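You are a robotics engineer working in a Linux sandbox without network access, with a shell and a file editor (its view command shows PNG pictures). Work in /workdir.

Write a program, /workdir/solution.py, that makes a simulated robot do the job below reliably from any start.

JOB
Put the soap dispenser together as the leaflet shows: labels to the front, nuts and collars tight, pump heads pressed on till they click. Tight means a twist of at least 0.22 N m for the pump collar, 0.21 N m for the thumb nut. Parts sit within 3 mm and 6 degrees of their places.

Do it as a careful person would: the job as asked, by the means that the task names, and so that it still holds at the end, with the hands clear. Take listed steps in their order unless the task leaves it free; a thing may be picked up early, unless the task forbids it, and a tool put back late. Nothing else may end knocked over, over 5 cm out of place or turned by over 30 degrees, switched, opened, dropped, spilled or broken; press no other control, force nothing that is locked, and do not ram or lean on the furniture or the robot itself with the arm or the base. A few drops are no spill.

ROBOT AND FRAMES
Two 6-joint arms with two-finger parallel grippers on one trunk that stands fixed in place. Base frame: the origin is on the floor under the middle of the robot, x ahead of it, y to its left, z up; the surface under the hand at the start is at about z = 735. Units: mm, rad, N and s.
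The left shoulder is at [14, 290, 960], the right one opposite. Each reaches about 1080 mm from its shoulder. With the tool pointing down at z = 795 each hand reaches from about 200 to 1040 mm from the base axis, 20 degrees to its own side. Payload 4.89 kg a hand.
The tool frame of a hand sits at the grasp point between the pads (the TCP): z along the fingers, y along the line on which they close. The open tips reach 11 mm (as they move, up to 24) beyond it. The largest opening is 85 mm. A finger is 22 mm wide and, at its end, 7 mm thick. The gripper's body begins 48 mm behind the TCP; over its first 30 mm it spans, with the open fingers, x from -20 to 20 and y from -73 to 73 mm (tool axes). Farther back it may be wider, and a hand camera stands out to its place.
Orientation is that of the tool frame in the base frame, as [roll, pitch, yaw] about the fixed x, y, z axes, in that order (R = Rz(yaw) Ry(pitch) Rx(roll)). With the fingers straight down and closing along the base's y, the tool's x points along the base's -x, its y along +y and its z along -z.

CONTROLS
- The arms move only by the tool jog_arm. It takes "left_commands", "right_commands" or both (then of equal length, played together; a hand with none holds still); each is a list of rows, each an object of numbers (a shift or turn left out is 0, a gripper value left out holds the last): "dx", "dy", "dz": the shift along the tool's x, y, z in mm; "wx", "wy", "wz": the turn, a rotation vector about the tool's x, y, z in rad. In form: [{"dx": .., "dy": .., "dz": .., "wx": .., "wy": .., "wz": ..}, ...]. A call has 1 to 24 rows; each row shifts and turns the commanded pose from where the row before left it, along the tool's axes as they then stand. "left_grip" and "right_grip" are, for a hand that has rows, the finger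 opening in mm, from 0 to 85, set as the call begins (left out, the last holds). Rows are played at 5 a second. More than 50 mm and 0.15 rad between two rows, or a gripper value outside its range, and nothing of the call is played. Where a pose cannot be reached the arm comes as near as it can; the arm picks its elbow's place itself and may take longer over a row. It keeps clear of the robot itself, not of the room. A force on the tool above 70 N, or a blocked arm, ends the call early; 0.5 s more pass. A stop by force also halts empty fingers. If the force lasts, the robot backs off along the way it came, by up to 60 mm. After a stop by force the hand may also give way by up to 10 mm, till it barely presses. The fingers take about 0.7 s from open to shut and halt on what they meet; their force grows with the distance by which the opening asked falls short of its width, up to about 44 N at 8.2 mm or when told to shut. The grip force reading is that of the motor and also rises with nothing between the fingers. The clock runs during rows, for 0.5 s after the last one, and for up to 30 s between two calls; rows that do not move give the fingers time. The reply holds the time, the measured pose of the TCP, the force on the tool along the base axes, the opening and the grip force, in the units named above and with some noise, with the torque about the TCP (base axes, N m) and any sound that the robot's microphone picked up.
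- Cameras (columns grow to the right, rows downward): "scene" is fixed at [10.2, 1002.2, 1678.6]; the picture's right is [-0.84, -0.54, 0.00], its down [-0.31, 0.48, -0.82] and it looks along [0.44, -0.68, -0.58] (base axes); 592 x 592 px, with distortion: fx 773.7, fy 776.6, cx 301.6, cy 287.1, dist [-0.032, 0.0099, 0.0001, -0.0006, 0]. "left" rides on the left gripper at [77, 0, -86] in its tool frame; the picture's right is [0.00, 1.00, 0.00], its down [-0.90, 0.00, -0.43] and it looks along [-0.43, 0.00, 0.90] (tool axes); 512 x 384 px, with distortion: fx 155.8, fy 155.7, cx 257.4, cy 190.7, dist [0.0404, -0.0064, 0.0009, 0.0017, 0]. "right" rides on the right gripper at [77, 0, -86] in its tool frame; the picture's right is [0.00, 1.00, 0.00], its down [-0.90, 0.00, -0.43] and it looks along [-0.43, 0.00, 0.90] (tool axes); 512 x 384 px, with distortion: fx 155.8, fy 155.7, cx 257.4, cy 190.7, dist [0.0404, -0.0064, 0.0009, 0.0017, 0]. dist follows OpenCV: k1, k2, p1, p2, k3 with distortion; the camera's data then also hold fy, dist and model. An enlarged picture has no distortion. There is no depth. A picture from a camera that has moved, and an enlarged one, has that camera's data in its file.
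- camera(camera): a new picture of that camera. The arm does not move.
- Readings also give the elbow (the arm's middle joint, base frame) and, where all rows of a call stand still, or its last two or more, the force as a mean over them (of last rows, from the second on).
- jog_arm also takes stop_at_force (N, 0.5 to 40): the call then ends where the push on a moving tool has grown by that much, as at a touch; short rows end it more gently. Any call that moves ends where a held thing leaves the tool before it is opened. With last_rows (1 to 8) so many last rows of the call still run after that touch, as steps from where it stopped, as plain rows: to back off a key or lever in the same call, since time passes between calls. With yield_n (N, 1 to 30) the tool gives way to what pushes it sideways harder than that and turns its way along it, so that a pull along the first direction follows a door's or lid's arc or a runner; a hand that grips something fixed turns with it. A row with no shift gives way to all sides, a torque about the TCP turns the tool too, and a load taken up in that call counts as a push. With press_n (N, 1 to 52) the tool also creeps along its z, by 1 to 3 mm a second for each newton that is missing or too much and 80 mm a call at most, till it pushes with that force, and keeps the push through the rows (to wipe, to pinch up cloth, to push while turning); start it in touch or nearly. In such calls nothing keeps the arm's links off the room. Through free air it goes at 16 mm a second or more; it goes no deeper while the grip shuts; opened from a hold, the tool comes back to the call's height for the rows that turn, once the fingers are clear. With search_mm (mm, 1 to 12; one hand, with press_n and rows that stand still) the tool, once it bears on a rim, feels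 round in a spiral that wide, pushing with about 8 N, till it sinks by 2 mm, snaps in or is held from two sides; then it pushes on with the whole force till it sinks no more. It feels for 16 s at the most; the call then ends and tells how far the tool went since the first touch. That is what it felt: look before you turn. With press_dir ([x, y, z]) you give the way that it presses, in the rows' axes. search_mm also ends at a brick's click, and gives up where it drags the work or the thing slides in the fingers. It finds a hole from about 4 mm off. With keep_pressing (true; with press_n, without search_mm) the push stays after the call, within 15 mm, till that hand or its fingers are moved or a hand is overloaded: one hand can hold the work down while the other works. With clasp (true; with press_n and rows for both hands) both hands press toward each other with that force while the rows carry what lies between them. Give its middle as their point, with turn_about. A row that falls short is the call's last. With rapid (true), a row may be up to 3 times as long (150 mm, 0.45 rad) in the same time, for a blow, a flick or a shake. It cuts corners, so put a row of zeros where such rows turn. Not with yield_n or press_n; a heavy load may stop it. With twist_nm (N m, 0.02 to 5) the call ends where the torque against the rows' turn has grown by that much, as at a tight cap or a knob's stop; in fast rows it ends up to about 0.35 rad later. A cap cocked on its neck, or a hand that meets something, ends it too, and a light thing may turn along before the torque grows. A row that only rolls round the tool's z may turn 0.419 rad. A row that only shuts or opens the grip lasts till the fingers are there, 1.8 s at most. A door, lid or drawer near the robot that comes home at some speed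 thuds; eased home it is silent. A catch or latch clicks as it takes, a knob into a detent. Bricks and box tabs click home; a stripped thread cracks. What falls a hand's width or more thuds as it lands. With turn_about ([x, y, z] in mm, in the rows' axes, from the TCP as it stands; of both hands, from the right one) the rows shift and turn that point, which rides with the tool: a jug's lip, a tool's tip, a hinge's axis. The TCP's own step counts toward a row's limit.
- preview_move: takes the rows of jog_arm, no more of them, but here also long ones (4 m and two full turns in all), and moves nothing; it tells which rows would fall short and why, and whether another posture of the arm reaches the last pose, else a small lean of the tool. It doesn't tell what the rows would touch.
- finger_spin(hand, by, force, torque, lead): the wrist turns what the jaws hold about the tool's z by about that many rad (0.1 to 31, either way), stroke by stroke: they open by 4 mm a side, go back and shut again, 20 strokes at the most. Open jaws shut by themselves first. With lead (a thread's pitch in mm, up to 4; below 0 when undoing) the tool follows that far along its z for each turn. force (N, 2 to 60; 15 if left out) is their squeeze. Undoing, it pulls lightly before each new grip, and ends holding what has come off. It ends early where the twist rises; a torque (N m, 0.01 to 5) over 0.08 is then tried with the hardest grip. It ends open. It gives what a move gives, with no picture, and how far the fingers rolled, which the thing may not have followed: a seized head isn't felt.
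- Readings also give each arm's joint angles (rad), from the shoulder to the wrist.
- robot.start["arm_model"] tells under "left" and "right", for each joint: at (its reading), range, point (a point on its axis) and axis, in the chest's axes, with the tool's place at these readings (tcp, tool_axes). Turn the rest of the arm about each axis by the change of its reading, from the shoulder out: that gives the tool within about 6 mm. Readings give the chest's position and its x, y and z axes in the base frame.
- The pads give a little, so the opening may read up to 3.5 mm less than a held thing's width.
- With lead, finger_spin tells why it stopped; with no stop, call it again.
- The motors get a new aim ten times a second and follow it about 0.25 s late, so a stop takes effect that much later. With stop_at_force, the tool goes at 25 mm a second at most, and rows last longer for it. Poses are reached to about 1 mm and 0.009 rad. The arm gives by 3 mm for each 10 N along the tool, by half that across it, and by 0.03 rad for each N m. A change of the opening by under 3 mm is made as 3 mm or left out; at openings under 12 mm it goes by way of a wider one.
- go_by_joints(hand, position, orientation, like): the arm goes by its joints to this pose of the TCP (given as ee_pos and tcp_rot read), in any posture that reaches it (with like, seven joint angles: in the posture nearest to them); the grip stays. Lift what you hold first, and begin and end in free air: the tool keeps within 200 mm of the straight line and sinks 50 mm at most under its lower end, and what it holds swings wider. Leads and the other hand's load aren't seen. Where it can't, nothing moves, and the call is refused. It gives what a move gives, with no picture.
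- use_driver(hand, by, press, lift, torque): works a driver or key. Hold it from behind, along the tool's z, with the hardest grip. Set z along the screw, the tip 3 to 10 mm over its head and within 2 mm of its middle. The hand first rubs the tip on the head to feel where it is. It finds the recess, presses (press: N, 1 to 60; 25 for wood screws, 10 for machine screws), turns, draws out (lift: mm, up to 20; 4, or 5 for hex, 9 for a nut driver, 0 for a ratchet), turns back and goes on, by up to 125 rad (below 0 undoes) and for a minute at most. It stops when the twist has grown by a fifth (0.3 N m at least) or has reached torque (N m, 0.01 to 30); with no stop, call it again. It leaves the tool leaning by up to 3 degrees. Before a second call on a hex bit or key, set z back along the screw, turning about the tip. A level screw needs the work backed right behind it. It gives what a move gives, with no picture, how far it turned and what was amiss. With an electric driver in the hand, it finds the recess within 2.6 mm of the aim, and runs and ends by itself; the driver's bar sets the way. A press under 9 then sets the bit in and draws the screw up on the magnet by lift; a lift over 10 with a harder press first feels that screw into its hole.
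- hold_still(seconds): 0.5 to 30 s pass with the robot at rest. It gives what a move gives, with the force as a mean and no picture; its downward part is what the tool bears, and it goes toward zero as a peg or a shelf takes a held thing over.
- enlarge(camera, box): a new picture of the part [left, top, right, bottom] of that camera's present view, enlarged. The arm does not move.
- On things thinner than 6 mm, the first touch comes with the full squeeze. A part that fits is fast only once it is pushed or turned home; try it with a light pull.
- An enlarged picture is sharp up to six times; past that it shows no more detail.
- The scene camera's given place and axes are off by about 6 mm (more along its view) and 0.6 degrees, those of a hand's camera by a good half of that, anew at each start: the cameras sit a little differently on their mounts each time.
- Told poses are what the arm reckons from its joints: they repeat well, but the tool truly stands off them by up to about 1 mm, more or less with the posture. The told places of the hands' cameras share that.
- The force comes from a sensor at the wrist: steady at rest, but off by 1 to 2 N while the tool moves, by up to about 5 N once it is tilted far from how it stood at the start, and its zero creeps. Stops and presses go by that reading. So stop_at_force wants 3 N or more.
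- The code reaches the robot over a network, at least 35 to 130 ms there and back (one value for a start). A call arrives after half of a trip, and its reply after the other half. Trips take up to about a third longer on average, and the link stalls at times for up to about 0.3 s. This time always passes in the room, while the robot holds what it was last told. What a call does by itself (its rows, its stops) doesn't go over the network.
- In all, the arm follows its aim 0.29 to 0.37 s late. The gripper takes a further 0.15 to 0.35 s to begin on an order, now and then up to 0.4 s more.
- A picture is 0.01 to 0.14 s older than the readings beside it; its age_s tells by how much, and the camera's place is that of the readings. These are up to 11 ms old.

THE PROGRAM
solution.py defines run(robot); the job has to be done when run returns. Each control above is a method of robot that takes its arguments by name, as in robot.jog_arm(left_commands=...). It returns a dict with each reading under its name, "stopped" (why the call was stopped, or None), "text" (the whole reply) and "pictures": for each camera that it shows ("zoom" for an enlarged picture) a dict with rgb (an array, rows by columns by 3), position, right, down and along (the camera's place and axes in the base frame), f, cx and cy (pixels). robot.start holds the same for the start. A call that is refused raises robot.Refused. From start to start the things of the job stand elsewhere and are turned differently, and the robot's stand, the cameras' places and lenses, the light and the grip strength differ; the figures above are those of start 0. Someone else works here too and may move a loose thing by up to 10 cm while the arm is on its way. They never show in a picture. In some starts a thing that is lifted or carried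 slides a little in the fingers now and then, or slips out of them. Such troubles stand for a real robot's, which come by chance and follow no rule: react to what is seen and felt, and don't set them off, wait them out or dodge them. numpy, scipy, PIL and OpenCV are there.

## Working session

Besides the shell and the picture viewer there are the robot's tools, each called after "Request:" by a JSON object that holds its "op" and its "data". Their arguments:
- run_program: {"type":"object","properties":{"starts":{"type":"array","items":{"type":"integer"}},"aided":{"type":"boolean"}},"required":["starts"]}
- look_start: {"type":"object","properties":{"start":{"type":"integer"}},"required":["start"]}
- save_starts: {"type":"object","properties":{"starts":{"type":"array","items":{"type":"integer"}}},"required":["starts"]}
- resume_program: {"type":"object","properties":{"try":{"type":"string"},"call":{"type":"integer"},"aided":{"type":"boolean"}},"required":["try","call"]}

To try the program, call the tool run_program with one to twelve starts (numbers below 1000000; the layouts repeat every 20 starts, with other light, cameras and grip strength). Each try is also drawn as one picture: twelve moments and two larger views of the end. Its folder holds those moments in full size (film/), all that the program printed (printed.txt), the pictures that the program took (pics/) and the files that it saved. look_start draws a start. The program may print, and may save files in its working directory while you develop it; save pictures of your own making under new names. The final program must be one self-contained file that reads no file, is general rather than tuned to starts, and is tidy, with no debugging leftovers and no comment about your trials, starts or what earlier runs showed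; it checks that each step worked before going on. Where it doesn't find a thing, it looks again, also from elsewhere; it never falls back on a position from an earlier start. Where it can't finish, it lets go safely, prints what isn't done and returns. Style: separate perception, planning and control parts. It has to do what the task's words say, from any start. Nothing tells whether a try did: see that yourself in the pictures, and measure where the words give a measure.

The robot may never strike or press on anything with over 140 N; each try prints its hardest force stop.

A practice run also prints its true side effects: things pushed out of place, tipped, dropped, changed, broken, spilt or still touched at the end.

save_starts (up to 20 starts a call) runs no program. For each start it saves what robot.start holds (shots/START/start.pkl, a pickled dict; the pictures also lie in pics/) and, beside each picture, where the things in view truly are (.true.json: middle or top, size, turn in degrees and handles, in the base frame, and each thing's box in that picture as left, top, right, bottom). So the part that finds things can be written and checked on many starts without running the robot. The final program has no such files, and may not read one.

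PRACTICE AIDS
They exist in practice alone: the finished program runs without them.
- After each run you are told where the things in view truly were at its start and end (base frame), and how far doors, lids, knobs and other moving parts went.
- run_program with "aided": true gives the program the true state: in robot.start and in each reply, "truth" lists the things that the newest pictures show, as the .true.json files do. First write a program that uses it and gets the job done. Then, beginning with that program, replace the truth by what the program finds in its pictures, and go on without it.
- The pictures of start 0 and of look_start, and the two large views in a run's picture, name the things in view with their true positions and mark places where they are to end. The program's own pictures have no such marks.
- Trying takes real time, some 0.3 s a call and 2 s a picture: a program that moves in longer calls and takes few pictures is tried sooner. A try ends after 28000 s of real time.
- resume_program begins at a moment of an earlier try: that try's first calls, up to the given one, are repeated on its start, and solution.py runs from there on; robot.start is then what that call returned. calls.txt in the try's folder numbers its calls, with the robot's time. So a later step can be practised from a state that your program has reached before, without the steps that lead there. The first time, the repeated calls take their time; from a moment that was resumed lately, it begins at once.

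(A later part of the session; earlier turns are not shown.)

```bash
cd /workdir && cp -r src src_035 && python3 dev/build.py final && wc -l solution.py && awk 'length>120' solution.py; python3 -m pyflakes solution.py 2>&1 | head; grep -n "open(\|pickle\|truth\|print(" solution.py; sed -n 1,40p src/10_geometry.py; cat src/50_planning.py
```

```text
2145 solution.py
python3.13: No module named pyflakes
2092:                print(f"Trying again: {setback}.")
2134:                print(f"Not done: the {column} {seat.kind.name}.")
2142:        print(f"Giving up: {reason}.")
"""Puts the soap dispenser together as its leaflet shows."""

import copy
import itertools
import re
from collections import deque
from contextlib import suppress
from dataclasses import dataclass
from functools import cached_property, lru_cache
from typing import NamedTuple

import cv2
import numpy as np
from scipy.spatial.transform import Rotation

# =============================================================================
# Geometry: poses are 4x4 matrices; lengths are in mm, angles in rad
# =============================================================================

X, Y, Z = AXES = np.eye(3)
DEG = np.pi / 180


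def shift(x, y=None, z=None):
    pose = np.eye(4)
    pose[:3, 3] = x if y is None else (x, y, z)
    return pose


def turn(vector):
    pose = np.eye(4)
    pose[:3, :3] = cv2.Rodrigues(np.asarray(vector, float))[0]
    return pose


def turn_of(pose):
    return Rotation.from_matrix(pose[:3, :3]).as_rotvec()


def inverse(pose):
# =============================================================================
# Planning: reach, grasps, viewpoints and routes
# =============================================================================

HOVER = 50         # distance from which a part or a seat is looked at before the hand closes in
ROLL_LIMIT = 2.92
REGRASP = 12       # the cost of setting a part down and taking it anew
SHOVE = 28         # how far a hemmed-in part is pushed
HOME = np.array([330, 345, TABLE + 345])  # of the left hand; a hand waits there while the other one works
CAMERA = np.array([77, 0, -86])
SIGHTS = unit(np.array([(-0.3, 0, 1), (-0.2, 0.7, 1), (-0.2, -0.7, 1)]))  # in the tool's frame, clear of the fingers
STEREO = unit(np.array([(0.25, 0.35, -1), (0.25, -0.35, -1), (-0.3, 0, -1), (0.8, 0.3, -1), (0.8, -0.3, -1),
                        (0, 0.9, -1), (0, -0.9, -1), (0.8, 0.9, -1), (0.8, -0.9, -1)]))  # sights onto the table


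class Setback(Exception):
    """A step didn't work; it may be tried again."""


class GiveUp(Exception):
    """The job can't be finished."""


class Chain:
    """The kinematics of one arm, in its elbow-up posture."""

    def __init__(self, model, chest):
        points, axes = apply(chest, model["point"]), np.array(model["axis"]) @ chest[:3, :3].T
        self.base, self.mirror = points[0], -np.sign(axes[0, 2])
        self.upper, self.fore = (length(np.cross(points[b] - points[a], axes[1])) for a, b in ((1, 3), (3, 4)))
        self.offset = (points[6] - points[0]) @ axes[1]
        self.wrist = abs((points[6] - points[5]) @ axes[5])
        self.hand = abs((apply(chest, model["tcp"]) - points[5]) @ axes[6])
        self.home = shift(HOME * (1, self.mirror, 1)) @ DOWN
        self.other_arm = Shape([Box((HOME + (-260, 40, 270)) * (1, -self.mirror, 1), (640, 240, 600))])

    def solve(self, poses):
        """For tool poses: the elbow's bend (0 if out of reach), the wrist's roll and points along the links."""
        forward, along = poses[..., :3, 0], poses[..., :3, 2]
        centre = poses[..., :3, 3] - self.hand * along - self.base
        azimuth = np.arctan2(centre[..., 1], centre[..., 0]) - np.arcsin(
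            np.clip(self.offset / length(centre[..., :2]), -1, 1))
        out = np.stack([np.cos(azimuth), np.sin(azimuth), 0 * azimuth], -1)
        axis = np.cross(Z, out)
        link = unit(np.cross(along, axis))
        joint = centre - self.wrist * link - self.offset * axis
        bend = np.arccos(np.clip(
            (dot(joint, joint) - self.upper ** 2 - self.fore ** 2) / (2 * self.upper * self.fore), -1, 1))
        lean = np.arctan2(dot(joint, out), joint[..., 2]) - np.arctan2(
            self.fore * np.sin(bend), self.upper + self.fore * np.cos(bend))
        elbow = self.upper * (np.sin(lean)[..., None] * out + np.cos(lean)[..., None] * Z)
        roll = np.arctan2(self.mirror * dot(np.cross(link, forward), along), -dot(link, forward))
        links = [centre - self.wrist * link] + [joint + share * (elbow - joint) for share in (0, 0.2, 0.4)]
        return bend, roll, self.base + np.stack(links, -2)

    def strain(self, poses):
        """How awkward the poses are; infinite where they can't be taken."""
        bend, roll, _ = self.solve(poses)
        tilt = np.arccos(np.clip(-poses[..., 2, 2], -1, 1))
        own_side = self.mirror * poses[..., 1, 3] > np.minimum(300 - 0.9 * poses[..., 0, 3], -20)
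        possible = (bend > 0.3) & (bend < 2.6) & (abs(roll) < ROLL_LIMIT) & (tilt < 1.05) & own_side
        possible &= poses[..., 0, 3] > HOME[0] - 30
        return np.where(possible, 1.5 * tilt + 0.12 * abs(roll) + 2 * np.maximum(0.6 - bend, 0), np.inf)

    def roll(self, pose):
        return float(self.solve(pose)[1])

    def rolled(self, pose, roll):
        return pose @ turn(self.mirror * (self.roll(pose) - roll) * Z)

    def within_reach(self, pose):
        """The pose, drawn toward the shoulder as far as it takes to reach it."""
        roll = self.roll(pose)
        for _ in range(40):
            if self.solve(pose)[0] > 0.28:
                break
            pose = shift(5 * unit((self.base - origin(pose)) * (1, 1, 0))) @ pose
        return self.rolled(pose, roll)

    def line(self, start, end, step):
        """Poses along a straight line, with the wrist rolling the way that its limits allow."""
        tilt, rolls = turn_of(swing(start[:3, 2], end[:3, 2])), (self.roll(start), self.roll(end))
        way = origin(end) - origin(start)

        def at(share):
            pose = placed(turn(share * tilt) @ start, origin(start) + share * way)
            return self.rolled(pose, np.interp(share, (0, 1), rolls))

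        count = int(length(way) / step) + 1
        while True:
            poses = [at(index / count) for index in range(count + 1)]
            turning = max(gap(a, b)[1] for a, b in itertools.pairwise(poses))
            if turning < 0.145 or count > 200:
                return poses[1:]
            count = int(count * turning / 0.14) + 1

    def room(self, poses, balls, obstacles):
        """For each pose, the clearance of the points among the balls, and that of the true balls and the links."""
        gaps, links = (np.minimum(obstacles.distance(points), self.other_arm.distance(points))
                       for points in (spread(poses, balls[:, :3]), self.solve(poses)[2]))
        gaps, bulky = gaps - balls[:, 3], balls[:, 3] > 0
        return gaps[:, ~bulky].min(1), np.minimum(gaps[:, bulky].min(1), links.min(1) - 70)


def cheapest(costs):
    """The places of the finite costs, from the lowest up."""
    return np.argsort(costs, axis=None)[:np.isfinite(costs).sum()]


class Transfer(NamedTuple):
    side: str
    grasp: Grasp
    goal: np.ndarray
    cost: float


class Planner:
    def __init__(self, world, chains):
        self.world, self.chains = world, chains

    @staticmethod
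    def grasp_costs(chain, kind, poses, lift):
        """By pose of the part and by grasp, how hard it is to come, hold the part there and go."""
        tools = poses[:, None] @ np.array([grasp.tool for grasp in kind.grasps])
        stations = (tools, tools @ shift(-HOVER * Z), raised(tools, lift))
        levers = (poses @ shift(kind.shape.middle * Z))[:, None, :3, 3] - (tools @ shift(15 * Z))[..., :3, 3]
        swivel = np.maximum(abs(dot(np.cross(levers, Z), tools[..., :3, 1])) - 15, 0) / 8
        return np.max([chain.strain(station) for station in stations], axis=0) + swivel

    @staticmethod
    def crowding(chain, tool, grasp, obstacles, lift=np.inf):
        """How cramped the hand is at a grasp; infinite if it can't come down and in, or rise from it by the lift."""
        depths = (fingertip(grasp.opening - SLACK) - fingertip(grasp.opening), -HOVER / 2, -HOVER)
        poses, balls = np.array([tool @ shift(depth * Z) for depth in depths]), hand_balls(grasp.opening)
        fingers, bulk = (gaps.min() for gaps in chain.room(poses, balls, obstacles))
        if fingers > 0.3 and bulk > 0:
            above = [raised(pose, min(height, most))
                     for pose, most in ((tool, lift), (poses[-1], np.inf)) for height in (25, 50, 75, 100)]
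            bulk = min(bulk, chain.room(np.array(above), balls, obstacles)[1].min())
        return 2 / (fingers + 1) + 8 / (bulk + 3) if fingers > 0.3 and bulk > 0 else np.inf

    def crowded_costs(self, chain, kind, pose, lift, obstacles):
        """The cost of each grasp for one pose of the part, with what stands in the way of the hand."""
        costs = self.grasp_costs(chain, kind, pose[None], lift)[0]
        for index in np.flatnonzero(np.isfinite(costs)):
            grasp = kind.grasps[index]
            costs[index] += self.crowding(chain, pose @ grasp.tool, grasp, obstacles, lift)
        return costs

    def transfer(self, part, pose, goals, onward=0.0):
        """The best way to take a part from that pose to one of the goals; None if there is none."""
        kind, best = part.kind, Transfer(None, None, None, np.inf)
        there = self.world.obstacles(part)
        here = there.joined(kind.shape, pose)
        doubts = [grasp.cost + 3 * sum(abs((pose @ grasp.tool)[:3, 1] @ miss[:3, 1]) > 0.9 for miss in part.misses)
                  for grasp in kind.grasps]
        for side, chain in self.chains.items():
            costs = 0.7 * self.crowded_costs(chain, kind, pose, kind.entry + 15, here) + doubts
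            costs = costs + self.grasp_costs(chain, kind, goals, kind.entry + HOVER) + np.reshape(onward, (-1, 1))
            for goal, index in zip(*np.unravel_index(cheapest(costs), costs.shape)):
                if costs[goal, index] + 0.3 >= best.cost:
                    break
                grasp = kind.grasps[index]
                cost = costs[goal, index] + self.crowding(chain, goals[goal] @ grasp.tool, grasp, there)
                if cost < best.cost:
                    best = Transfer(side, grasp, goals[goal], cost)
        return best if best.side else None

    def roomy_spots(self, part, things):
        """Some well spread places on the board or table with room round them, and what speaks against each."""
        world, centre = self.world, origin(self.world.bench.pose)
        spots = world.spots(centre, 540, 15)
        even = np.ptp(world.level(spots[:, None] + lattice(45, 30)), axis=1) == 0
        spots = spots[even & (spots[:, 0] > TABLE_FRONT)]
        room = np.minimum(things.distance(spots), things.distance(spots + 80 * Z))
        ways = length(spots - part.body.middle) + length(spots - centre)
        costs = np.where(room > 45, 200 / np.clip(room, 45, 120) + ways / 400, np.inf)
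        chosen = []
        for index in cheapest(costs):
            if len(chosen) < 14 and all(length(spots[index] - spots[other]) > 90 for other in chosen):
                chosen.append(index)
        return zip(spots[chosen], costs[chosen])

    def resting_places(self, part):
        """Poses in which a part can be set down, and what speaks against each."""
        kind, world = part.kind, self.world
        places = [(nest @ turn(yaw * Z), gap(nest, part.pose)[0] / 400)
                  for nest in world.nests(part) for yaw in np.radians((0, 180) if kind.looks_alike else ALL_ROUND)]
        rests = [resting(kind, up) @ turn(roll * Z)
                 for up in kind.ups for roll in np.radians(SQUARE if kind.looks_alike == 4 and not up[2] else [0])]
        things = world.things(part)
        for (spot, cost), yaw, rest in itertools.product(self.roomy_spots(part, things), ALL_ROUND[::2], rests):
            pose = shift(spot) @ turn(yaw * DEG * Z) @ rest
            points = apply(pose, kind.shape.points[::8])
            if things.distance(points).min() > 15 and np.ptp(world.level(points)) == 0:
                places.append((pose, cost))
        return np.reshape([pose for pose, _ in places], (-1, 4, 4)), np.array([cost for _, cost in places])

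    def relay(self, part, seats):
        """A move to the resting place from which the part gets to its seat most easily; None if there is none."""
        places, costs = self.resting_places(part)
        if not len(places):
            return None
        costs, first = costs + self.onward_costs(part, places, seats[0]), None
        for _ in range(12):
            plan = self.transfer(part, part.pose, places, costs)
            if plan is None:
                break
            goals = seats if mountable(part.kind, plan.goal) else places[places[:, 2, 2] > plan.goal[2, 2] + 0.5]
            if len(goals) and self.transfer(part, plan.goal, goals):
                return plan
            first = first or plan
            costs[abs(places - plan.goal).max((1, 2)) < 0.6] = np.inf
        return first

    def onward_costs(self, part, places, seat):
        """For each resting place, a guess at what the rest of the way to the seat takes."""
        kind, obstacles = part.kind, self.world.obstacles(part)
        tables = [self.grasp_costs(chain, kind, places, kind.entry + 25) for chain in self.chains.values()]
        onward = np.full(len(places), np.inf)
        for chain, table in zip(self.chains.values(), tables):
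            seating = self.crowded_costs(chain, kind, seat, kind.entry + HOVER, obstacles)
            onward = np.minimum(onward, np.where(mountable(kind, places), (table + seating).min(1), np.inf))
        for table in 2 * tables:
            onward = np.minimum(onward, REGRASP + (table + (table + onward[:, None]).min(0)).min(1))
        return onward

    def refuge(self, side, part, grasp, hold):
        """Where a part can be set down as it is held."""
        chain, obstacles = self.chains[side], self.world.obstacles(part)
        places, costs = self.resting_places(part)
        tools = places @ inverse(hold)
        costs = costs + np.maximum(chain.strain(tools), chain.strain(raised(tools, part.kind.entry + HOVER)))
        for index in cheapest(costs):
            if np.isfinite(self.crowding(chain, tools[index], grasp, obstacles)):
                return places[index]
        raise GiveUp(f"there is no place for the {part}")

    def strokes(self, part, way):
        """Poses of the shut hand, upright or leaning, from which it would push a part that way."""
        body, tips = part.body, hand_balls(0)[:, :3]
        hands = np.array([turn(lean) @ turn(yaw * Z) @ DOWN @ shift(-fingertip(0) * Z)
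                          for lean in lattice(1, 0.45) for yaw in np.radians(ALL_ROUND[::2])])
        bottom, *_, top = np.sort(body.points[:, 2])
        heights = np.linspace(bottom + 1.5, min(top - 3, bottom + 25), 4)
        poses = np.vstack([shift(*body.points[:, :2].mean(0), height) @ hands for height in heights])
        touching = np.ones(len(poses), bool)
        while touching.any():
            poses[touching, :3, 3] -= 4 * unit(way)
            touching[touching] = body.distance(spread(poses[touching], tips[::2])).min(1) < 2
        return poses

    def shove(self, part):
        """The arm and the stroke of its shut fingers that push a hemmed-in part into the open; None if none does."""
        points, obstacles, things = part.body.points, self.world.obstacles(part), self.world.things(part)
        ways = [SHOVE * turn(yaw * Z)[:3, 0] for yaw in np.radians(ALL_ROUND)]
        ways = [way for way in ways if obstacles.distance(points + np.linspace([way / 4], [way], 4)).min() > -2]
        column = points + np.linspace([0 * Z], [120 * Z], 3)
        for way in sorted(ways, key=lambda way: -np.log(np.clip(things.distance(column + way), 5, 90)).mean()):
            starts = self.strokes(part, way)
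            ends, sides = shift(way) @ starts, list(self.chains)
            costs = np.array([chain.strain(starts) + chain.strain(ends) for chain in self.chains.values()])
            costs += (starts @ shift(fingertip(0) * Z))[:, 2, 3] / 5
            for arm, index in zip(*np.unravel_index(cheapest(costs), costs.shape)):
                chain, stroke = self.chains[sides[arm]], (starts[index], ends[index])
                if all(np.isfinite(self.crowding(chain, pose, SHUT, obstacles, 0)) for pose in stroke):
                    return sides[arm], *stroke
        return None

    def over(self, point, prefer):
        """The arm that can work straight down on a point."""
        poses = np.array([shift(point + height * Z) @ DOWN for height in (0, HOVER)])
        costs = {side: chain.strain(poses).max() + 0.5 * (side != prefer) for side, chain in self.chains.items()}
        if not np.isfinite(min(costs.values())):
            raise Setback("no arm reaches straight down on it")
        return min(costs, key=costs.get)

    def clear_sights(self, point):
        """Three sights, well apart, along which little hides a point."""
        things, patch = self.world.things(), point + 5 * Z + lattice(15, 15)
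        return sorted(STEREO, key=lambda sight: things.hides(patch, point - 240 * sight).sum())[:3]

    def viewpoint(self, point, distance, sight, starts):
        """The arm, among those with a start given, and its pose to see a point roughly along that sight."""
        turns = [turn(out * Y) @ turn(yaw * Z) @ turn(tilt * Y) @ DOWN for yaw in np.radians(ALL_ROUND[::2])
                 for tilt, out in ((0, 0), (0.3, 0), (-0.3, 0), (-0.6, 0), (0, -0.4))]
        poses = np.array([placed(pose, point - pose[:3, :3] @ (CAMERA + (distance + extra) * ray))
                          for pose in turns for extra in (0, 50, 110) for ray in SIGHTS])
        eyes = poses[:, :3, :3] @ CAMERA + poses[:, :3, 3]
        obstacles, options = self.world.obstacles(), []
        misses = 5 * length(unit(point - eyes) - unit(sight)) + length(point - eyes) / 200
        misses += 0.6 * abs(dot(unit(point - eyes), poses[:, :3, 1]))
        for side, start in starts.items():
            chain = self.chains[side]
            costs = chain.strain(poses) + misses + length(poses[:, :3, 3] - origin(start)) / 600
            for index in cheapest(np.where(poses[:, 2, 3] > BOARD + 170, costs, np.inf)):
                if np.min(chain.room(poses[[index]], hand_balls(85), obstacles)) > 25:
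                    options.append((costs[index], side, poses[index]))
                    break
        if not options:
            raise Setback("no arm gets a view of it")
        return min(options, key=lambda option: option[0])[1:]

    def route(self, side, start, goal, balls, obstacles, step):
        """Poses that lead up, across and down to the goal, well clear of everything; at need they back out first."""
        chain = self.chains[side]
        distance, angle = gap(start, goal)
        if distance < 20 and angle < 0.3 and abs(chain.roll(start) - chain.roll(goal)) < 1:
            return chain.line(start, goal, step)
        exits = [start @ shift(-back * Z) for back in (0, 50, 100)]
        exits += [shift(40 * way) @ start for way in (-X, X, -Y, Y)]
        best_room, best = 0, None
        for out, rise in itertools.product(exits, range(0, 260, 20)):
            if best_room > (20 if out is exits[0] else 8):
                break
            level = rise + max(out[2, 3], goal[2, 3], BOARD + 175 if distance > 120 else 0)
            corners = [start, out, *(chain.within_reach(raised(p, level - p[2, 3])) for p in (out, goal)), goal]
            legs = [np.array([a] + chain.line(a, b, 20)) for a, b in itertools.pairwise(corners)]
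            *leaving, across, down = (np.minimum(*chain.room(leg, balls, obstacles)) for leg in legs)
            up = np.concatenate(leaving) + max(3 - leaving[0][0], 0)
            room = min(across.min(), 24 * up.min() / min(up[0], 8), 24 * down.min() / np.clip(down[-1], 0.5, 8))
            if room > best_room and chain.solve(legs[2])[0].min() > 0.15:
                best_room, best = room, corners[out is exits[0]:]
        if best is None:
            raise Setback("there is no free way for the arm")
        return [pose for a, b in itertools.pairwise(best) for pose in chain.line(a, b, step)]
```

Request:
{"op": "run_program", "data": {"starts": [504,505,506,509,510,511,512,513,515,516,517,519]}}

```text
start 504: the program ran to its end; ended at 1623 s after 879 calls; force stops 0; side effects: none; picture: runs/036_start504/film.png
truly, at the start (base frame, mm): dispenser stand middle [699.0, 38.0, 816.0], turned -91.0 degrees; green dispenser bottle middle [786.0, 302.0, 813.0], turned 39.0 degrees; dip pump middle [734.0, -188.0, 828.0], turned -91.0 degrees; green name tag middle [551.0, -334.0, 764.0], turned -91.0 degrees; orange dispenser bottle middle [721.0, 412.0, 813.0], turned 16.0 degrees; dip pump middle [732.0, -263.0, 828.0], turned -91.0 degrees; orange name tag middle [554.0, -184.0, 764.0], turned -91.0 degrees; purple dispenser bottle middle [591.0, 245.0, 813.0], turned -105.0 degrees; dip pump middle [731.0, -338.0, 828.0], turned -91.0 degrees; purple name tag middle [552.0, -259.0, 764.0], turned -91.0 degrees; lock bar middle [559.0, 41.0, 759.0], turned -91.0 degrees; pump collar middle [651.0, 337.0, 757.0], turned -91.0 degrees; pump head middle [633.0, -186.0, 758.0], turned -91.0 degrees; pump collar middle [653.0,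 422.0, 757.0], turned -91.0 degrees; pump head middle [632.0, -261.0, 758.0], turned -91.0 degrees; pump collar middle [663.0, 249.0, 757.0], turned 167.0 degrees
truly, at the end (base frame, mm): dispenser stand middle [699.0, 38.0, 816.0], turned -91.0 degrees; green dispenser bottle middle [707.0, 116.0, 825.0], turned -92.0 degrees; dip pump middle [706.0, 115.0, 851.0], turned -76.0 degrees; green name tag middle [668.0, 116.0, 776.0], turned -91.0 degrees; orange dispenser bottle middle [705.0, 38.0, 825.0], turned -91.0 degrees; dip pump middle [705.0, 38.0, 851.0], turned -62.0 degrees; orange name tag middle [665.0, 38.0, 776.0], turned -92.0 degrees; purple dispenser bottle middle [703.0, -40.0, 825.0], turned -92.0 degrees; dip pump middle [703.0, -40.0, 851.0], turned -68.0 degrees; purple name tag middle [664.0, -39.0, 776.0], turned -91.0 degrees; lock bar middle [705.0, 38.0, 867.0], turned -91.0 degrees; pump collar middle [705.0, 38.0, 888.0], turned -114.0 degrees; pump head middle [691.0, 115.0, 927.0], turned -91.0 degrees; pump collar middle [703.0, -40.0, 888.0], turned -160.0 degrees; pump head middle [690.0, 38.0, 927.0], turned -92.0 degrees; pump collar middle [707.0, 116.0, 888.0], turned 128.0 degrees
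Trying again: the green bottle slipped out of the fingers.
Trying again: the orange bottle isn't where it was.
Trying again: the green bottle isn't where it should be.
Trying again: the green bottle slipped out of the fingers.

start 505: the program ran to its end; ended at 1295 s after 693 calls; force stops 0; side effects: none; picture: runs/036_start505/film.png
truly, at the start (base frame, mm): dispenser stand middle [691.0, -14.0, 816.0], turned -90.0 degrees; green dispenser bottle middle [699.0, 280.0, 813.0], turned -14.0 degrees; dip pump middle [733.0, -238.0, 828.0], turned -90.0 degrees; green name tag middle [554.0, -390.0, 764.0], turned -90.0 degrees; orange dispenser bottle middle [738.0, 357.0, 813.0], turned 2.0 degrees; dip pump middle [733.0, -313.0, 828.0], turned -90.0 degrees; orange name tag middle [553.0, -240.0, 764.0], turned -90.0 degrees; purple dispenser bottle middle [724.0, 200.0, 813.0], turned -90.0 degrees; dip pump middle [734.0, -388.0, 828.0], turned -90.0 degrees; purple name tag middle [553.0, -315.0, 764.0], turned -90.0 degrees; lock bar middle [551.0, -15.0, 759.0], turned -90.0 degrees; pump collar middle [634.0, 284.0, 757.0], turned -90.0 degrees; pump head middle [632.0, -239.0, 758.0], turned -90.0 degrees; pump collar middle [648.0, 381.0, 757.0], turned -5.0 degrees; pump head middle [633.0, -314.0, 758.0], turned -90.0 degrees; pump collar middle [654.0, 188.0, 757.0], turned 134.0 degrees
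truly, at the end (base frame, mm): dispenser stand middle [691.0, -14.0, 816.0], turned -90.0 degrees; green dispenser bottle middle [696.0, 65.0, 825.0], turned -90.0 degrees; dip pump middle [695.0, 65.0, 851.0], turned -63.0 degrees; green name tag middle [657.0, 64.0, 776.0], turned -89.0 degrees; orange dispenser bottle middle [697.0, -13.0, 825.0], turned -90.0 degrees; dip pump middle [697.0, -13.0, 851.0], turned -62.0 degrees; orange name tag middle [658.0, -14.0, 776.0], turned -89.0 degrees; purple dispenser bottle middle [697.0, -92.0, 825.0], turned -90.0 degrees; dip pump middle [697.0, -92.0, 851.0], turned -59.0 degrees; purple name tag middle [659.0, -91.0, 776.0], turned -89.0 degrees; lock bar middle [696.0, -14.0, 867.0], turned -90.0 degrees; pump collar middle [697.0, -13.0, 888.0], turned -127.0 degrees; pump head middle [680.0, 65.0, 927.0], turned -89.0 degrees; pump collar middle [697.0, -92.0, 888.0], turned -69.0 degrees; pump head middle [681.0, -13.0, 927.0], turned -89.0 degrees; pump collar middle [696.0, 65.0, 888.0], turned 97.0 degrees
Trying again: the pump collar isn't where it should be.

start 506: the program ran to its end; ended at 1194 s after 661 calls; force stops 0; side effects: none; picture: runs/036_start506/film.png
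truly, at the start (base frame, mm): dispenser stand middle [677.0, -25.0, 816.0], turned -91.0 degrees; green dispenser bottle middle [760.0, 265.0, 813.0], turned -138.0 degrees; dip pump middle [714.0, -250.0, 828.0], turned -91.0 degrees; green name tag middle [533.0, -399.0, 764.0], turned -91.0 degrees; orange dispenser bottle middle [706.0, 385.0, 813.0], turned 12.0 degrees; dip pump middle [714.0, -325.0, 828.0], turned -91.0 degrees; orange name tag middle [534.0, -249.0, 764.0], turned -91.0 degrees; purple dispenser bottle middle [714.0, 188.0, 813.0], turned -91.0 degrees; dip pump middle [713.0, -400.0, 828.0], turned -91.0 degrees; purple name tag middle [534.0, -324.0, 764.0], turned -91.0 degrees; lock bar middle [537.0, -24.0, 759.0], turned -91.0 degrees; pump collar middle [624.0, 274.0, 757.0], turned -91.0 degrees; pump head middle [614.0, -249.0, 758.0], turned -91.0 degrees; pump collar middle [605.0, 378.0, 757.0], turned -137.0 degrees; pump head middle [613.0, -324.0, 758.0], turned -91.0 degrees; pump collar middle [624.0, 189.0, 757.0], turned -91.0 degrees
truly, at the end (base frame, mm): dispenser stand middle [677.0, -25.0, 816.0], turned -90.0 degrees; green dispenser bottle middle [683.0, 54.0, 825.0], turned -91.0 degrees; dip pump middle [683.0, 54.0, 851.0], turned -59.0 degrees; green name tag middle [645.0, 54.0, 776.0], turned -91.0 degrees; orange dispenser bottle middle [682.0, -24.0, 825.0], turned -91.0 degrees; dip pump middle [682.0, -24.0, 851.0], turned -60.0 degrees; orange name tag middle [644.0, -24.0, 776.0], turned -90.0 degrees; purple dispenser bottle middle [682.0, -103.0, 825.0], turned -90.0 degrees; dip pump middle [683.0, -103.0, 851.0], turned -55.0 degrees; purple name tag middle [643.0, -102.0, 776.0], turned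 -90.0 degrees; lock bar middle [682.0, -26.0, 867.0], turned -91.0 degrees; pump collar middle [682.0, -24.0, 888.0], turned -128.0 degrees; pump head middle [668.0, 54.0, 928.0], turned -91.0 degrees; pump collar middle [682.0, -103.0, 888.0], turned 169.0 degrees; pump head middle [667.0, -23.0, 927.0], turned -92.0 degrees; pump collar middle [683.0, 54.0, 888.0], turned -127.0 degrees

start 509: the program ran to its end; ended at 1253 s after 704 calls; force stops 0; side effects: none; picture: runs/036_start509/film.png
truly, at the start (base frame, mm): dispenser stand middle [709.0, 48.0, 816.0], turned -87.0 degrees; green dispenser bottle middle [728.0, 348.0, 813.0], turned -87.0 degrees; dip pump middle [760.0, -174.0, 828.0], turned -87.0 degrees; green name tag middle [588.0, -333.0, 764.0], turned -87.0 degrees; orange dispenser bottle middle [820.0, 538.0, 762.0], turned -124.0 degrees; dip pump middle [764.0, -249.0, 828.0], turned -87.0 degrees; orange name tag middle [581.0, -184.0, 764.0], turned -87.0 degrees; purple dispenser bottle middle [733.0, 263.0, 813.0], turned -87.0 degrees; dip pump middle [768.0, -324.0, 828.0], turned -87.0 degrees; purple name tag middle [584.0, -258.0, 764.0], turned -87.0 degrees; lock bar middle [569.0, 41.0, 759.0], turned -87.0 degrees; pump collar middle [638.0, 343.0, 757.0], turned -87.0 degrees; pump head middle [660.0, -179.0, 758.0], turned -87.0 degrees; pump collar middle [647.0, 441.0, 757.0], turned -57.0 degrees; pump head middle [664.0, -254.0, 758.0], turned -87.0 degrees; pump collar middle [643.0, 258.0, 757.0], turned -87.0 degrees
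truly, at the end (base frame, mm): dispenser stand middle [708.0, 49.0, 816.0], turned -87.0 degrees; green dispenser bottle middle [710.0, 126.0, 825.0], turned -87.0 degrees; dip pump middle [709.0, 127.0, 851.0], turned -57.0 degrees; green name tag middle [671.0, 124.0, 776.0], turned -87.0 degrees; orange dispenser bottle middle [713.0, 49.0, 825.0], turned -88.0 degrees; dip pump middle [713.0, 49.0, 851.0], turned -57.0 degrees; orange name tag middle [675.0, 47.0, 776.0], turned -87.0 degrees; purple dispenser bottle middle [718.0, -29.0, 825.0], turned -87.0 degrees; dip pump middle [718.0, -29.0, 851.0], turned -72.0 degrees; purple name tag middle [679.0, -31.0, 776.0], turned -87.0 degrees; lock bar middle [713.0, 48.0, 867.0], turned -87.0 degrees; pump collar middle [713.0, 49.0, 888.0], turned -107.0 degrees; pump head middle [694.0, 126.0, 927.0], turned -87.0 degrees; pump collar middle [718.0, -29.0, 888.0], turned -122.0 degrees; pump head middle [698.0, 48.0, 927.0], turned -87.0 degrees; pump collar middle [710.0, 126.0, 888.0], turned -137.0 degrees

start 510: the program ran to its end; ended at 1250 s after 721 calls; force stops 0; side effects: none; picture: runs/036_start510/film.png
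truly, at the start (base frame, mm): dispenser stand middle [660.0, -18.0, 816.0], turned -93.0 degrees; green dispenser bottle middle [675.0, 217.0, 813.0], turned -4.0 degrees; dip pump middle [690.0, -245.0, 828.0], turned -93.0 degrees; green name tag middle [503.0, -386.0, 764.0], turned -93.0 degrees; orange dispenser bottle middle [690.0, 357.0, 813.0], turned -125.0 degrees; dip pump middle [686.0, -320.0, 828.0], turned -93.0 degrees; orange name tag middle [510.0, -237.0, 764.0], turned -93.0 degrees; purple dispenser bottle middle [527.0, 401.0, 813.0], turned -130.0 degrees; dip pump middle [683.0, -395.0, 828.0], turned -93.0 degrees; purple name tag middle [507.0, -311.0, 764.0], turned -93.0 degrees; lock bar middle [520.0, -12.0, 759.0], turned -93.0 degrees; pump collar middle [619.0, 282.0, 757.0], turned -93.0 degrees; pump head middle [589.0, -240.0, 758.0], turned -93.0 degrees; pump collar middle [617.0, 385.0, 757.0], turned -61.0 degrees; pump head middle [586.0, -315.0, 758.0], turned -93.0 degrees; pump collar middle [615.0, 197.0, 757.0], turned -93.0 degrees
truly, at the end (base frame, mm): dispenser stand middle [660.0, -19.0, 816.0], turned -93.0 degrees; green dispenser bottle middle [669.0, 59.0, 825.0], turned -93.0 degrees; dip pump middle [670.0, 59.0, 851.0], turned -46.0 degrees; green name tag middle [631.0, 60.0, 776.0], turned -93.0 degrees; orange dispenser bottle middle [665.0, -19.0, 825.0], turned -94.0 degrees; dip pump middle [665.0, -19.0, 851.0], turned -64.0 degrees; orange name tag middle [627.0, -17.0, 776.0], turned -92.0 degrees; purple dispenser bottle middle [662.0, -96.0, 825.0], turned -93.0 degrees; dip pump middle [662.0, -97.0, 851.0], turned -63.0 degrees; purple name tag middle [624.0, -96.0, 776.0], turned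 -93.0 degrees; lock bar middle [666.0, -20.0, 867.0], turned -93.0 degrees; pump collar middle [665.0, -19.0, 888.0], turned -133.0 degrees; pump head middle [654.0, 60.0, 927.0], turned -93.0 degrees; pump collar middle [662.0, -96.0, 888.0], turned -132.0 degrees; pump head middle [650.0, -18.0, 928.0], turned -93.0 degrees; pump collar middle [669.0, 59.0, 888.0], turned -117.0 degrees

start 511: the program ran to its end; ended at 1305 s after 727 calls; force stops 0; side effects: none; picture: runs/036_start511/film.png
truly, at the start (base frame, mm): dispenser stand middle [685.0, 20.0, 816.0], turned -81.0 degrees; green dispenser bottle middle [750.0, 311.0, 813.0], turned -90.0 degrees; dip pump middle [751.0, -212.0, 828.0], turned -90.0 degrees; green name tag middle [569.0, -361.0, 764.0], turned -90.0 degrees; orange dispenser bottle middle [893.0, 351.0, 762.0], turned 67.0 degrees; dip pump middle [750.0, -287.0, 828.0], turned -90.0 degrees; orange name tag middle [571.0, -211.0, 764.0], turned -90.0 degrees; purple dispenser bottle middle [749.0, 226.0, 813.0], turned -90.0 degrees; dip pump middle [749.0, -362.0, 828.0], turned -90.0 degrees; purple name tag middle [570.0, -286.0, 764.0], turned -90.0 degrees; lock bar middle [572.0, 14.0, 759.0], turned -90.0 degrees; pump collar middle [660.0, 312.0, 757.0], turned -90.0 degrees; pump head middle [650.0, -211.0, 758.0], turned -90.0 degrees; pump collar middle [660.0, 397.0, 757.0], turned -90.0 degrees; pump head middle [659.0, -279.0, 758.0], turned 157.0 degrees; pump collar middle [659.0, 227.0, 757.0], turned -90.0 degrees
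truly, at the end (base frame, mm): dispenser stand middle [686.0, 20.0, 816.0], turned -81.0 degrees; green dispenser bottle middle [679.0, 98.0, 825.0], turned -81.0 degrees; dip pump middle [678.0, 98.0, 851.0], turned -66.0 degrees; green name tag middle [641.0, 91.0, 776.0], turned -82.0 degrees; orange dispenser bottle middle [690.0, 21.0, 825.0], turned -82.0 degrees; dip pump middle [690.0, 21.0, 851.0], turned -52.0 degrees; orange name tag middle [652.0, 15.0, 776.0], turned -82.0 degrees; purple dispenser bottle middle [703.0, -56.0, 825.0], turned -81.0 degrees; dip pump middle [704.0, -56.0, 851.0], turned -67.0 degrees; purple name tag middle [665.0, -62.0, 776.0], turned -81.0 degrees; lock bar middle [690.0, 19.0, 867.0], turned -81.0 degrees; pump collar middle [679.0, 98.0, 888.0], turned -134.0 degrees; pump head middle [663.0, 95.0, 927.0], turned -80.0 degrees; pump collar middle [703.0, -56.0, 888.0], turned -140.0 degrees; pump head middle [675.0, 18.0, 927.0], turned -80.0 degrees; pump collar middle [690.0, 21.0, 888.0], turned -135.0 degrees
Trying again: the pump collar isn't where it should be.

start 512: the program ran to its end; ended at 1441 s after 778 calls; force stops 0; side effects: none; picture: runs/036_start512/film.png
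truly, at the start (base frame, mm): dispenser stand middle [660.0, 16.0, 816.0], turned -91.0 degrees; green dispenser bottle middle [701.0, 313.0, 813.0], turned -91.0 degrees; dip pump middle [695.0, -210.0, 828.0], turned -91.0 degrees; green name tag middle [512.0, -356.0, 764.0], turned -91.0 degrees; orange dispenser bottle middle [832.0, 358.0, 762.0], turned 153.0 degrees; dip pump middle [694.0, -285.0, 828.0], turned -91.0 degrees; orange name tag middle [515.0, -206.0, 764.0], turned -91.0 degrees; purple dispenser bottle middle [684.0, 228.0, 813.0], turned -15.0 degrees; dip pump middle [692.0, -360.0, 828.0], turned -91.0 degrees; purple name tag middle [514.0, -281.0, 764.0], turned -91.0 degrees; lock bar middle [520.0, 19.0, 759.0], turned -91.0 degrees; pump collar middle [611.0, 315.0, 757.0], turned -91.0 degrees; pump head middle [595.0, -208.0, 758.0], turned -91.0 degrees; pump collar middle [613.0, 400.0, 757.0], turned -91.0 degrees; pump head middle [593.0, -283.0, 758.0], turned -91.0 degrees; pump collar middle [609.0, 230.0, 757.0], turned -91.0 degrees
truly, at the end (base frame, mm): dispenser stand middle [660.0, 16.0, 816.0], turned -91.0 degrees; green dispenser bottle middle [667.0, 94.0, 825.0], turned -92.0 degrees; dip pump middle [667.0, 94.0, 851.0], turned -76.0 degrees; green name tag middle [629.0, 95.0, 776.0], turned -91.0 degrees; orange dispenser bottle middle [666.0, 16.0, 825.0], turned -92.0 degrees; orange name tag middle [627.0, 17.0, 776.0], turned -91.0 degrees; purple dispenser bottle middle [664.0, -62.0, 825.0], turned -92.0 degrees; dip pump middle [664.0, -62.0, 851.0], turned -62.0 degrees; purple name tag middle [626.0, -61.0, 776.0], turned -91.0 degrees; lock bar middle [666.0, 17.0, 867.0], turned -91.0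 degrees; pump collar middle [666.0, 16.0, 888.0], turned -114.0 degrees; pump head middle [652.0, 95.0, 927.0], turned -93.0 degrees; pump collar middle [664.0, -62.0, 888.0], turned -161.0 degrees; pump head middle [650.0, 17.0, 927.0], turned -91.0 degrees; pump collar middle [667.0, 94.0, 888.0], turned -114.0 degrees; pump head middle [648.0, -61.0, 927.0], turned -92.0 degrees
Trying again: the orange bottle slipped out of the fingers.
Trying again: the purple bottle slipped out of the fingers.
Trying again: the orange bottle slipped out of the fingers.

start 513: the program ran to its end; ended at 1271 s after 718 calls; force stops 0; side effects: none; picture: runs/036_start513/film.png
truly, at the start (base frame, mm): dispenser stand middle [702.0, 16.0, 816.0], turned 87.0 degrees; green dispenser bottle middle [721.0, 298.0, 813.0], turned -62.0 degrees; dip pump middle [762.0, -215.0, 828.0], turned -88.0 degrees; green name tag middle [586.0, -371.0, 764.0], turned -88.0 degrees; orange dispenser bottle middle [737.0, 392.0, 813.0], turned -88.0 degrees; dip pump middle [764.0, -290.0, 828.0], turned -88.0 degrees; orange name tag middle [582.0, -221.0, 764.0], turned -88.0 degrees; purple dispenser bottle middle [743.0, 222.0, 813.0], turned -88.0 degrees; dip pump middle [766.0, -365.0, 828.0], turned -88.0 degrees; purple name tag middle [584.0, -296.0, 764.0], turned -88.0 degrees; lock bar middle [575.0, 4.0, 759.0], turned -88.0 degrees; pump collar middle [650.0, 305.0, 757.0], turned -88.0 degrees; pump head middle [661.0, -218.0, 758.0], turned -88.0 degrees; pump collar middle [647.0, 389.0, 757.0], turned -88.0 degrees; pump head middle [663.0, -293.0, 758.0], turned -88.0 degrees; pump collar middle [653.0, 220.0, 757.0], turned -88.0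 degrees
truly, at the end (base frame, mm): dispenser stand middle [702.0, 15.0, 816.0], turned 87.0 degrees; green dispenser bottle middle [694.0, -63.0, 825.0], turned 87.0 degrees; dip pump middle [695.0, -62.0, 851.0], turned -77.0 degrees; green name tag middle [733.0, -64.0, 776.0], turned 88.0 degrees; orange dispenser bottle middle [698.0, 16.0, 825.0], turned 87.0 degrees; dip pump middle [697.0, 16.0, 851.0], turned -63.0 degrees; orange name tag middle [736.0, 13.0, 776.0], turned 87.0 degrees; purple dispenser bottle middle [702.0, 93.0, 825.0], turned 87.0 degrees; dip pump middle [702.0, 93.0, 851.0], turned -48.0 degrees; purple name tag middle [740.0, 92.0, 776.0], turned 87.0 degrees; lock bar middle [698.0, 16.0, 867.0], turned -93.0 degrees; pump collar middle [698.0, 16.0, 888.0], turned -114.0 degrees; pump head middle [710.0, -63.0, 927.0], turned 88.0 degrees; pump collar middle [702.0, 93.0, 888.0], turned -157.0 degrees; pump head middle [713.0, 16.0, 927.0], turned 87.0 degrees; pump collar middle [694.0, -63.0, 888.0], turned -128.0 degrees

start 515: the program ran to its end; ended at 1321 s after 717 calls; force stops 0; side effects: none; picture: runs/036_start515/film.png
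truly, at the start (base frame, mm): dispenser stand middle [716.0, 65.0, 816.0], turned -93.0 degrees; green dispenser bottle middle [907.0, 452.0, 762.0], turned -13.0 degrees; dip pump middle [746.0, -161.0, 828.0], turned -93.0 degrees; green name tag middle [559.0, -303.0, 764.0], turned -93.0 degrees; orange dispenser bottle middle [546.0, 482.0, 813.0], turned -68.0 degrees; dip pump middle [742.0, -236.0, 828.0], turned -93.0 degrees; orange name tag middle [566.0, -153.0, 764.0], turned -93.0 degrees; purple dispenser bottle middle [749.0, 274.0, 813.0], turned 92.0 degrees; dip pump middle [739.0, -311.0, 828.0], turned -93.0 degrees; purple name tag middle [562.0, -228.0, 764.0], turned -93.0 degrees; lock bar middle [576.0, 71.0, 759.0], turned -93.0 degrees; pump collar middle [674.0, 365.0, 757.0], turned -93.0 degrees; pump head middle [645.0, -157.0, 758.0], turned -93.0 degrees; pump collar middle [678.0, 450.0, 757.0], turned -93.0 degrees; pump head middle [642.0, -232.0, 758.0], turned -93.0 degrees; pump collar middle [670.0, 280.0, 757.0], turned -93.0 degrees
truly, at the end (base frame, mm): dispenser stand middle [716.0, 65.0, 816.0], turned -93.0 degrees; green dispenser bottle middle [725.0, 142.0, 825.0], turned -93.0 degrees; dip pump middle [725.0, 143.0, 851.0], turned -77.0 degrees; green name tag middle [686.0, 145.0, 776.0], turned -92.0 degrees; orange dispenser bottle middle [721.0, 65.0, 825.0], turned -93.0 degrees; dip pump middle [722.0, 65.0, 851.0], turned -67.0 degrees; orange name tag middle [683.0, 67.0, 776.0], turned -93.0 degrees; purple dispenser bottle middle [718.0, -13.0, 825.0], turned -94.0 degrees; dip pump middle [718.0, -13.0, 851.0], turned -65.0 degrees; purple name tag middle [679.0, -11.0, 776.0], turned -93.0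 degrees; lock bar middle [722.0, 65.0, 867.0], turned -92.0 degrees; pump collar middle [721.0, 65.0, 888.0], turned -119.0 degrees; pump head middle [709.0, 143.0, 927.0], turned -93.0 degrees; pump collar middle [718.0, -13.0, 888.0], turned -162.0 degrees; pump head middle [706.0, 66.0, 927.0], turned -93.0 degrees; pump collar middle [725.0, 142.0, 888.0], turned -132.0 degrees
Trying again: the thumb nut isn't where it should be.

start 516: the program ran to its end; ended at 1230 s after 692 calls; force stops 0; side effects: none; picture: runs/036_start516/film.png
truly, at the start (base frame, mm): dispenser stand middle [730.0, 21.0, 816.0], turned -85.0 degrees; green dispenser bottle middle [772.0, 334.0, 813.0], turned -52.0 degrees; dip pump middle [790.0, -199.0, 828.0], turned -85.0 degrees; green name tag middle [623.0, -364.0, 764.0], turned -85.0 degrees; orange dispenser bottle middle [761.0, 431.0, 813.0], turned 127.0 degrees; dip pump middle [796.0, -274.0, 828.0], turned -85.0 degrees; orange name tag middle [610.0, -215.0, 764.0], turned -85.0 degrees; purple dispenser bottle middle [747.0, 237.0, 813.0], turned -85.0 degrees; dip pump middle [803.0, -349.0, 828.0], turned -85.0 degrees; purple name tag middle [617.0, -290.0, 764.0], turned -85.0 degrees; lock bar middle [591.0, 9.0, 759.0], turned -85.0 degrees; pump collar middle [649.0, 313.0, 757.0], turned -85.0 degrees; pump head middle [701.0, -201.0, 758.0], turned 34.0 degrees; pump collar middle [647.0, 419.0, 757.0], turned -134.0 degrees; pump head middle [696.0, -283.0, 758.0], turned -85.0 degrees; pump collar middle [657.0, 229.0, 757.0], turned -85.0 degrees
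truly, at the end (base frame, mm): dispenser stand middle [730.0, 22.0, 816.0], turned -85.0 degrees; green dispenser bottle middle [729.0, 100.0, 825.0], turned -85.0 degrees; dip pump middle [729.0, 100.0, 851.0], turned -83.0 degrees; green name tag middle [690.0, 97.0, 776.0], turned -84.0 degrees; orange dispenser bottle middle [736.0, 22.0, 825.0], turned -85.0 degrees; dip pump middle [736.0, 22.0, 851.0], turned -69.0 degrees; orange name tag middle [697.0, 19.0, 776.0], turned -84.0 degrees; purple dispenser bottle middle [743.0, -55.0, 825.0], turned -85.0 degrees; dip pump middle [743.0, -55.0, 851.0], turned -56.0 degrees; purple name tag middle [704.0, -59.0, 776.0], turned -85.0 degrees; lock bar middle [736.0, 23.0, 867.0], turned -85.0 degrees; pump collar middle [736.0, 22.0, 888.0], turned -118.0 degrees; pump head middle [713.0, 99.0, 928.0], turned -85.0 degrees; pump collar middle [743.0, -55.0, 888.0], turned 163.0 degrees; pump head middle [720.0, 21.0, 927.0], turned -85.0 degrees; pump collar middle [729.0, 100.0, 888.0], turned -117.0 degrees
Trying again: the green name tag slipped out of the fingers.

start 517: the program ran to its end; ended at 1186 s after 690 calls; force stops 0; side effects: none; picture: runs/036_start517/film.png
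truly, at the start (base frame, mm): dispenser stand middle [680.0, 3.0, 816.0], turned -91.0 degrees; green dispenser bottle middle [512.0, 425.0, 813.0], turned -94.0 degrees; dip pump middle [715.0, -223.0, 828.0], turned -91.0 degrees; green name tag middle [531.0, -368.0, 764.0], turned -91.0 degrees; orange dispenser bottle middle [749.0, 378.0, 813.0], turned 162.0 degrees; dip pump middle [713.0, -298.0, 828.0], turned -91.0 degrees; orange name tag middle [535.0, -218.0, 764.0], turned -91.0 degrees; purple dispenser bottle middle [746.0, 295.0, 813.0], turned 16.0 degrees; dip pump middle [711.0, -373.0, 828.0], turned -91.0 degrees; purple name tag middle [533.0, -293.0, 764.0], turned -91.0 degrees; lock bar middle [540.0, 6.0, 759.0], turned -91.0 degrees; pump collar middle [632.0, 302.0, 757.0], turned -91.0 degrees; pump head middle [614.0, -220.0, 758.0], turned -91.0 degrees; pump collar middle [634.0, 387.0, 757.0], turned -91.0 degrees; pump head middle [613.0, -295.0, 758.0], turned -91.0 degrees; pump collar middle [625.0, 234.0, 757.0], turned -4.0 degrees
truly, at the end (base frame, mm): dispenser stand middle [680.0, 3.0, 816.0], turned -91.0 degrees; green dispenser bottle middle [688.0, 82.0, 825.0], turned -92.0 degrees; dip pump middle [688.0, 82.0, 851.0], turned -63.0 degrees; green name tag middle [649.0, 82.0, 776.0], turned -91.0 degrees; orange dispenser bottle middle [686.0, 4.0, 825.0], turned -91.0 degrees; dip pump middle [686.0, 4.0, 851.0], turned -47.0 degrees; orange name tag middle [646.0, 4.0, 776.0], turned -91.0 degrees; purple dispenser bottle middle [684.0, -74.0, 825.0], turned -91.0 degrees; dip pump middle [684.0, -74.0, 851.0], turned -77.0 degrees; purple name tag middle [645.0, -74.0, 776.0], turned -91.0 degrees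; lock bar middle [686.0, 3.0, 867.0], turned -92.0 degrees; pump collar middle [686.0, 4.0, 888.0], turned -116.0 degrees; pump head middle [672.0, 83.0, 927.0], turned -92.0 degrees; pump collar middle [684.0, -74.0, 888.0], turned -160.0 degrees; pump head middle [670.0, 5.0, 927.0], turned -92.0 degrees; pump collar middle [688.0, 82.0, 888.0], turned -11.0 degrees

start 519: the program ran to its end; ended at 1231 s after 692 calls; force stops 0; side effects: none; picture: runs/036_start519/film.png
truly, at the start (base frame, mm): dispenser stand middle [764.0, 77.0, 816.0], turned -93.0 degrees; green dispenser bottle middle [844.0, 366.0, 813.0], turned 178.0 degrees; dip pump middle [792.0, -150.0, 828.0], turned -93.0 degrees; green name tag middle [605.0, -290.0, 764.0], turned -93.0 degrees; orange dispenser bottle middle [855.0, 456.0, 813.0], turned 176.0 degrees; dip pump middle [788.0, -225.0, 828.0], turned -93.0 degrees; orange name tag middle [613.0, -141.0, 764.0], turned -93.0 degrees; purple dispenser bottle middle [810.0, 288.0, 813.0], turned -93.0 degrees; dip pump middle [785.0, -300.0, 828.0], turned -93.0 degrees; purple name tag middle [609.0, -216.0, 764.0], turned -93.0 degrees; lock bar middle [624.0, 84.0, 759.0], turned -93.0 degrees; pump collar middle [707.0, 369.0, 757.0], turned 115.0 degrees; pump head middle [692.0, -145.0, 758.0], turned -93.0 degrees; pump collar middle [729.0, 462.0, 757.0], turned -93.0 degrees; pump head middle [688.0, -220.0, 758.0], turned -93.0 degrees; pump collar middle [704.0, 307.0, 757.0], turned 9.0 degrees
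truly, at the end (base frame, mm): dispenser stand middle [764.0, 77.0, 816.0], turned -93.0 degrees; green dispenser bottle middle [772.0, 154.0, 825.0], turned -93.0 degrees; dip pump middle [773.0, 155.0, 851.0], turned -64.0 degrees; green name tag middle [735.0, 156.0, 776.0], turned -93.0 degrees; orange dispenser bottle middle [769.0, 76.0, 825.0], turned -93.0 degrees; dip pump middle [769.0, 76.0, 851.0], turned -85.0 degrees; orange name tag middle [730.0, 78.0, 776.0], turned -92.0 degrees; purple dispenser bottle middle [765.0, -1.0, 825.0], turned -94.0 degrees; dip pump middle [765.0, -1.0, 851.0], turned -67.0 degrees; purple name tag middle [726.0, 1.0, 776.0], turned -93.0 degrees; lock bar middle [769.0, 76.0, 867.0], turned -93.0 degrees; pump collar middle [769.0, 76.0, 888.0], turned 91.0 degrees; pump head middle [757.0, 155.0, 928.0], turned -92.0 degrees; pump collar middle [765.0, -1.0, 888.0], turned -163.0 degrees; pump head middle [754.0, 76.0, 927.0], turned -92.0 degrees; pump collar middle [772.0, 154.0, 888.0], turned -92.0 degrees
Trying again: the thumb nut isn't where it should be.
```

```bash
cd /workdir; ls runs/036_start504 runs/036_start504/film; tail -3 runs/036_start504/calls.txt; cat runs/036_start504/printed.txt; ls runs/036_start504/pics | tail -4; python3 - <<'E'
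import cv2
im=cv2.imread('/workdir/runs/036_start504/film.png'); print(im.shape)
E
```

```text
runs/036_start504:
calls.txt
film
film.png
pics
printed.txt
solution.py

runs/036_start504/film:
00_0s.png
01_51s.png
02_128s.png
03_192s.png
04_276s.png
05_420s.png
06_523s.png
07_722s.png
08_991s.png
09_1223s.png
10_1428s.png
11_1623s.png
877 1621.6 s jog_arm
878 1622.5 s jog_arm
879 1623.4 s jog_arm
Trying again: the green bottle slipped out of the fingers.
Trying again: the orange bottle isn't where it was.
Trying again: the green bottle isn't where it should be.
Trying again: the green bottle slipped out of the fingers.
930_zoom.json
930_zoom.png
931_zoom.json
931_zoom.png
(1000, 1280, 3)
```

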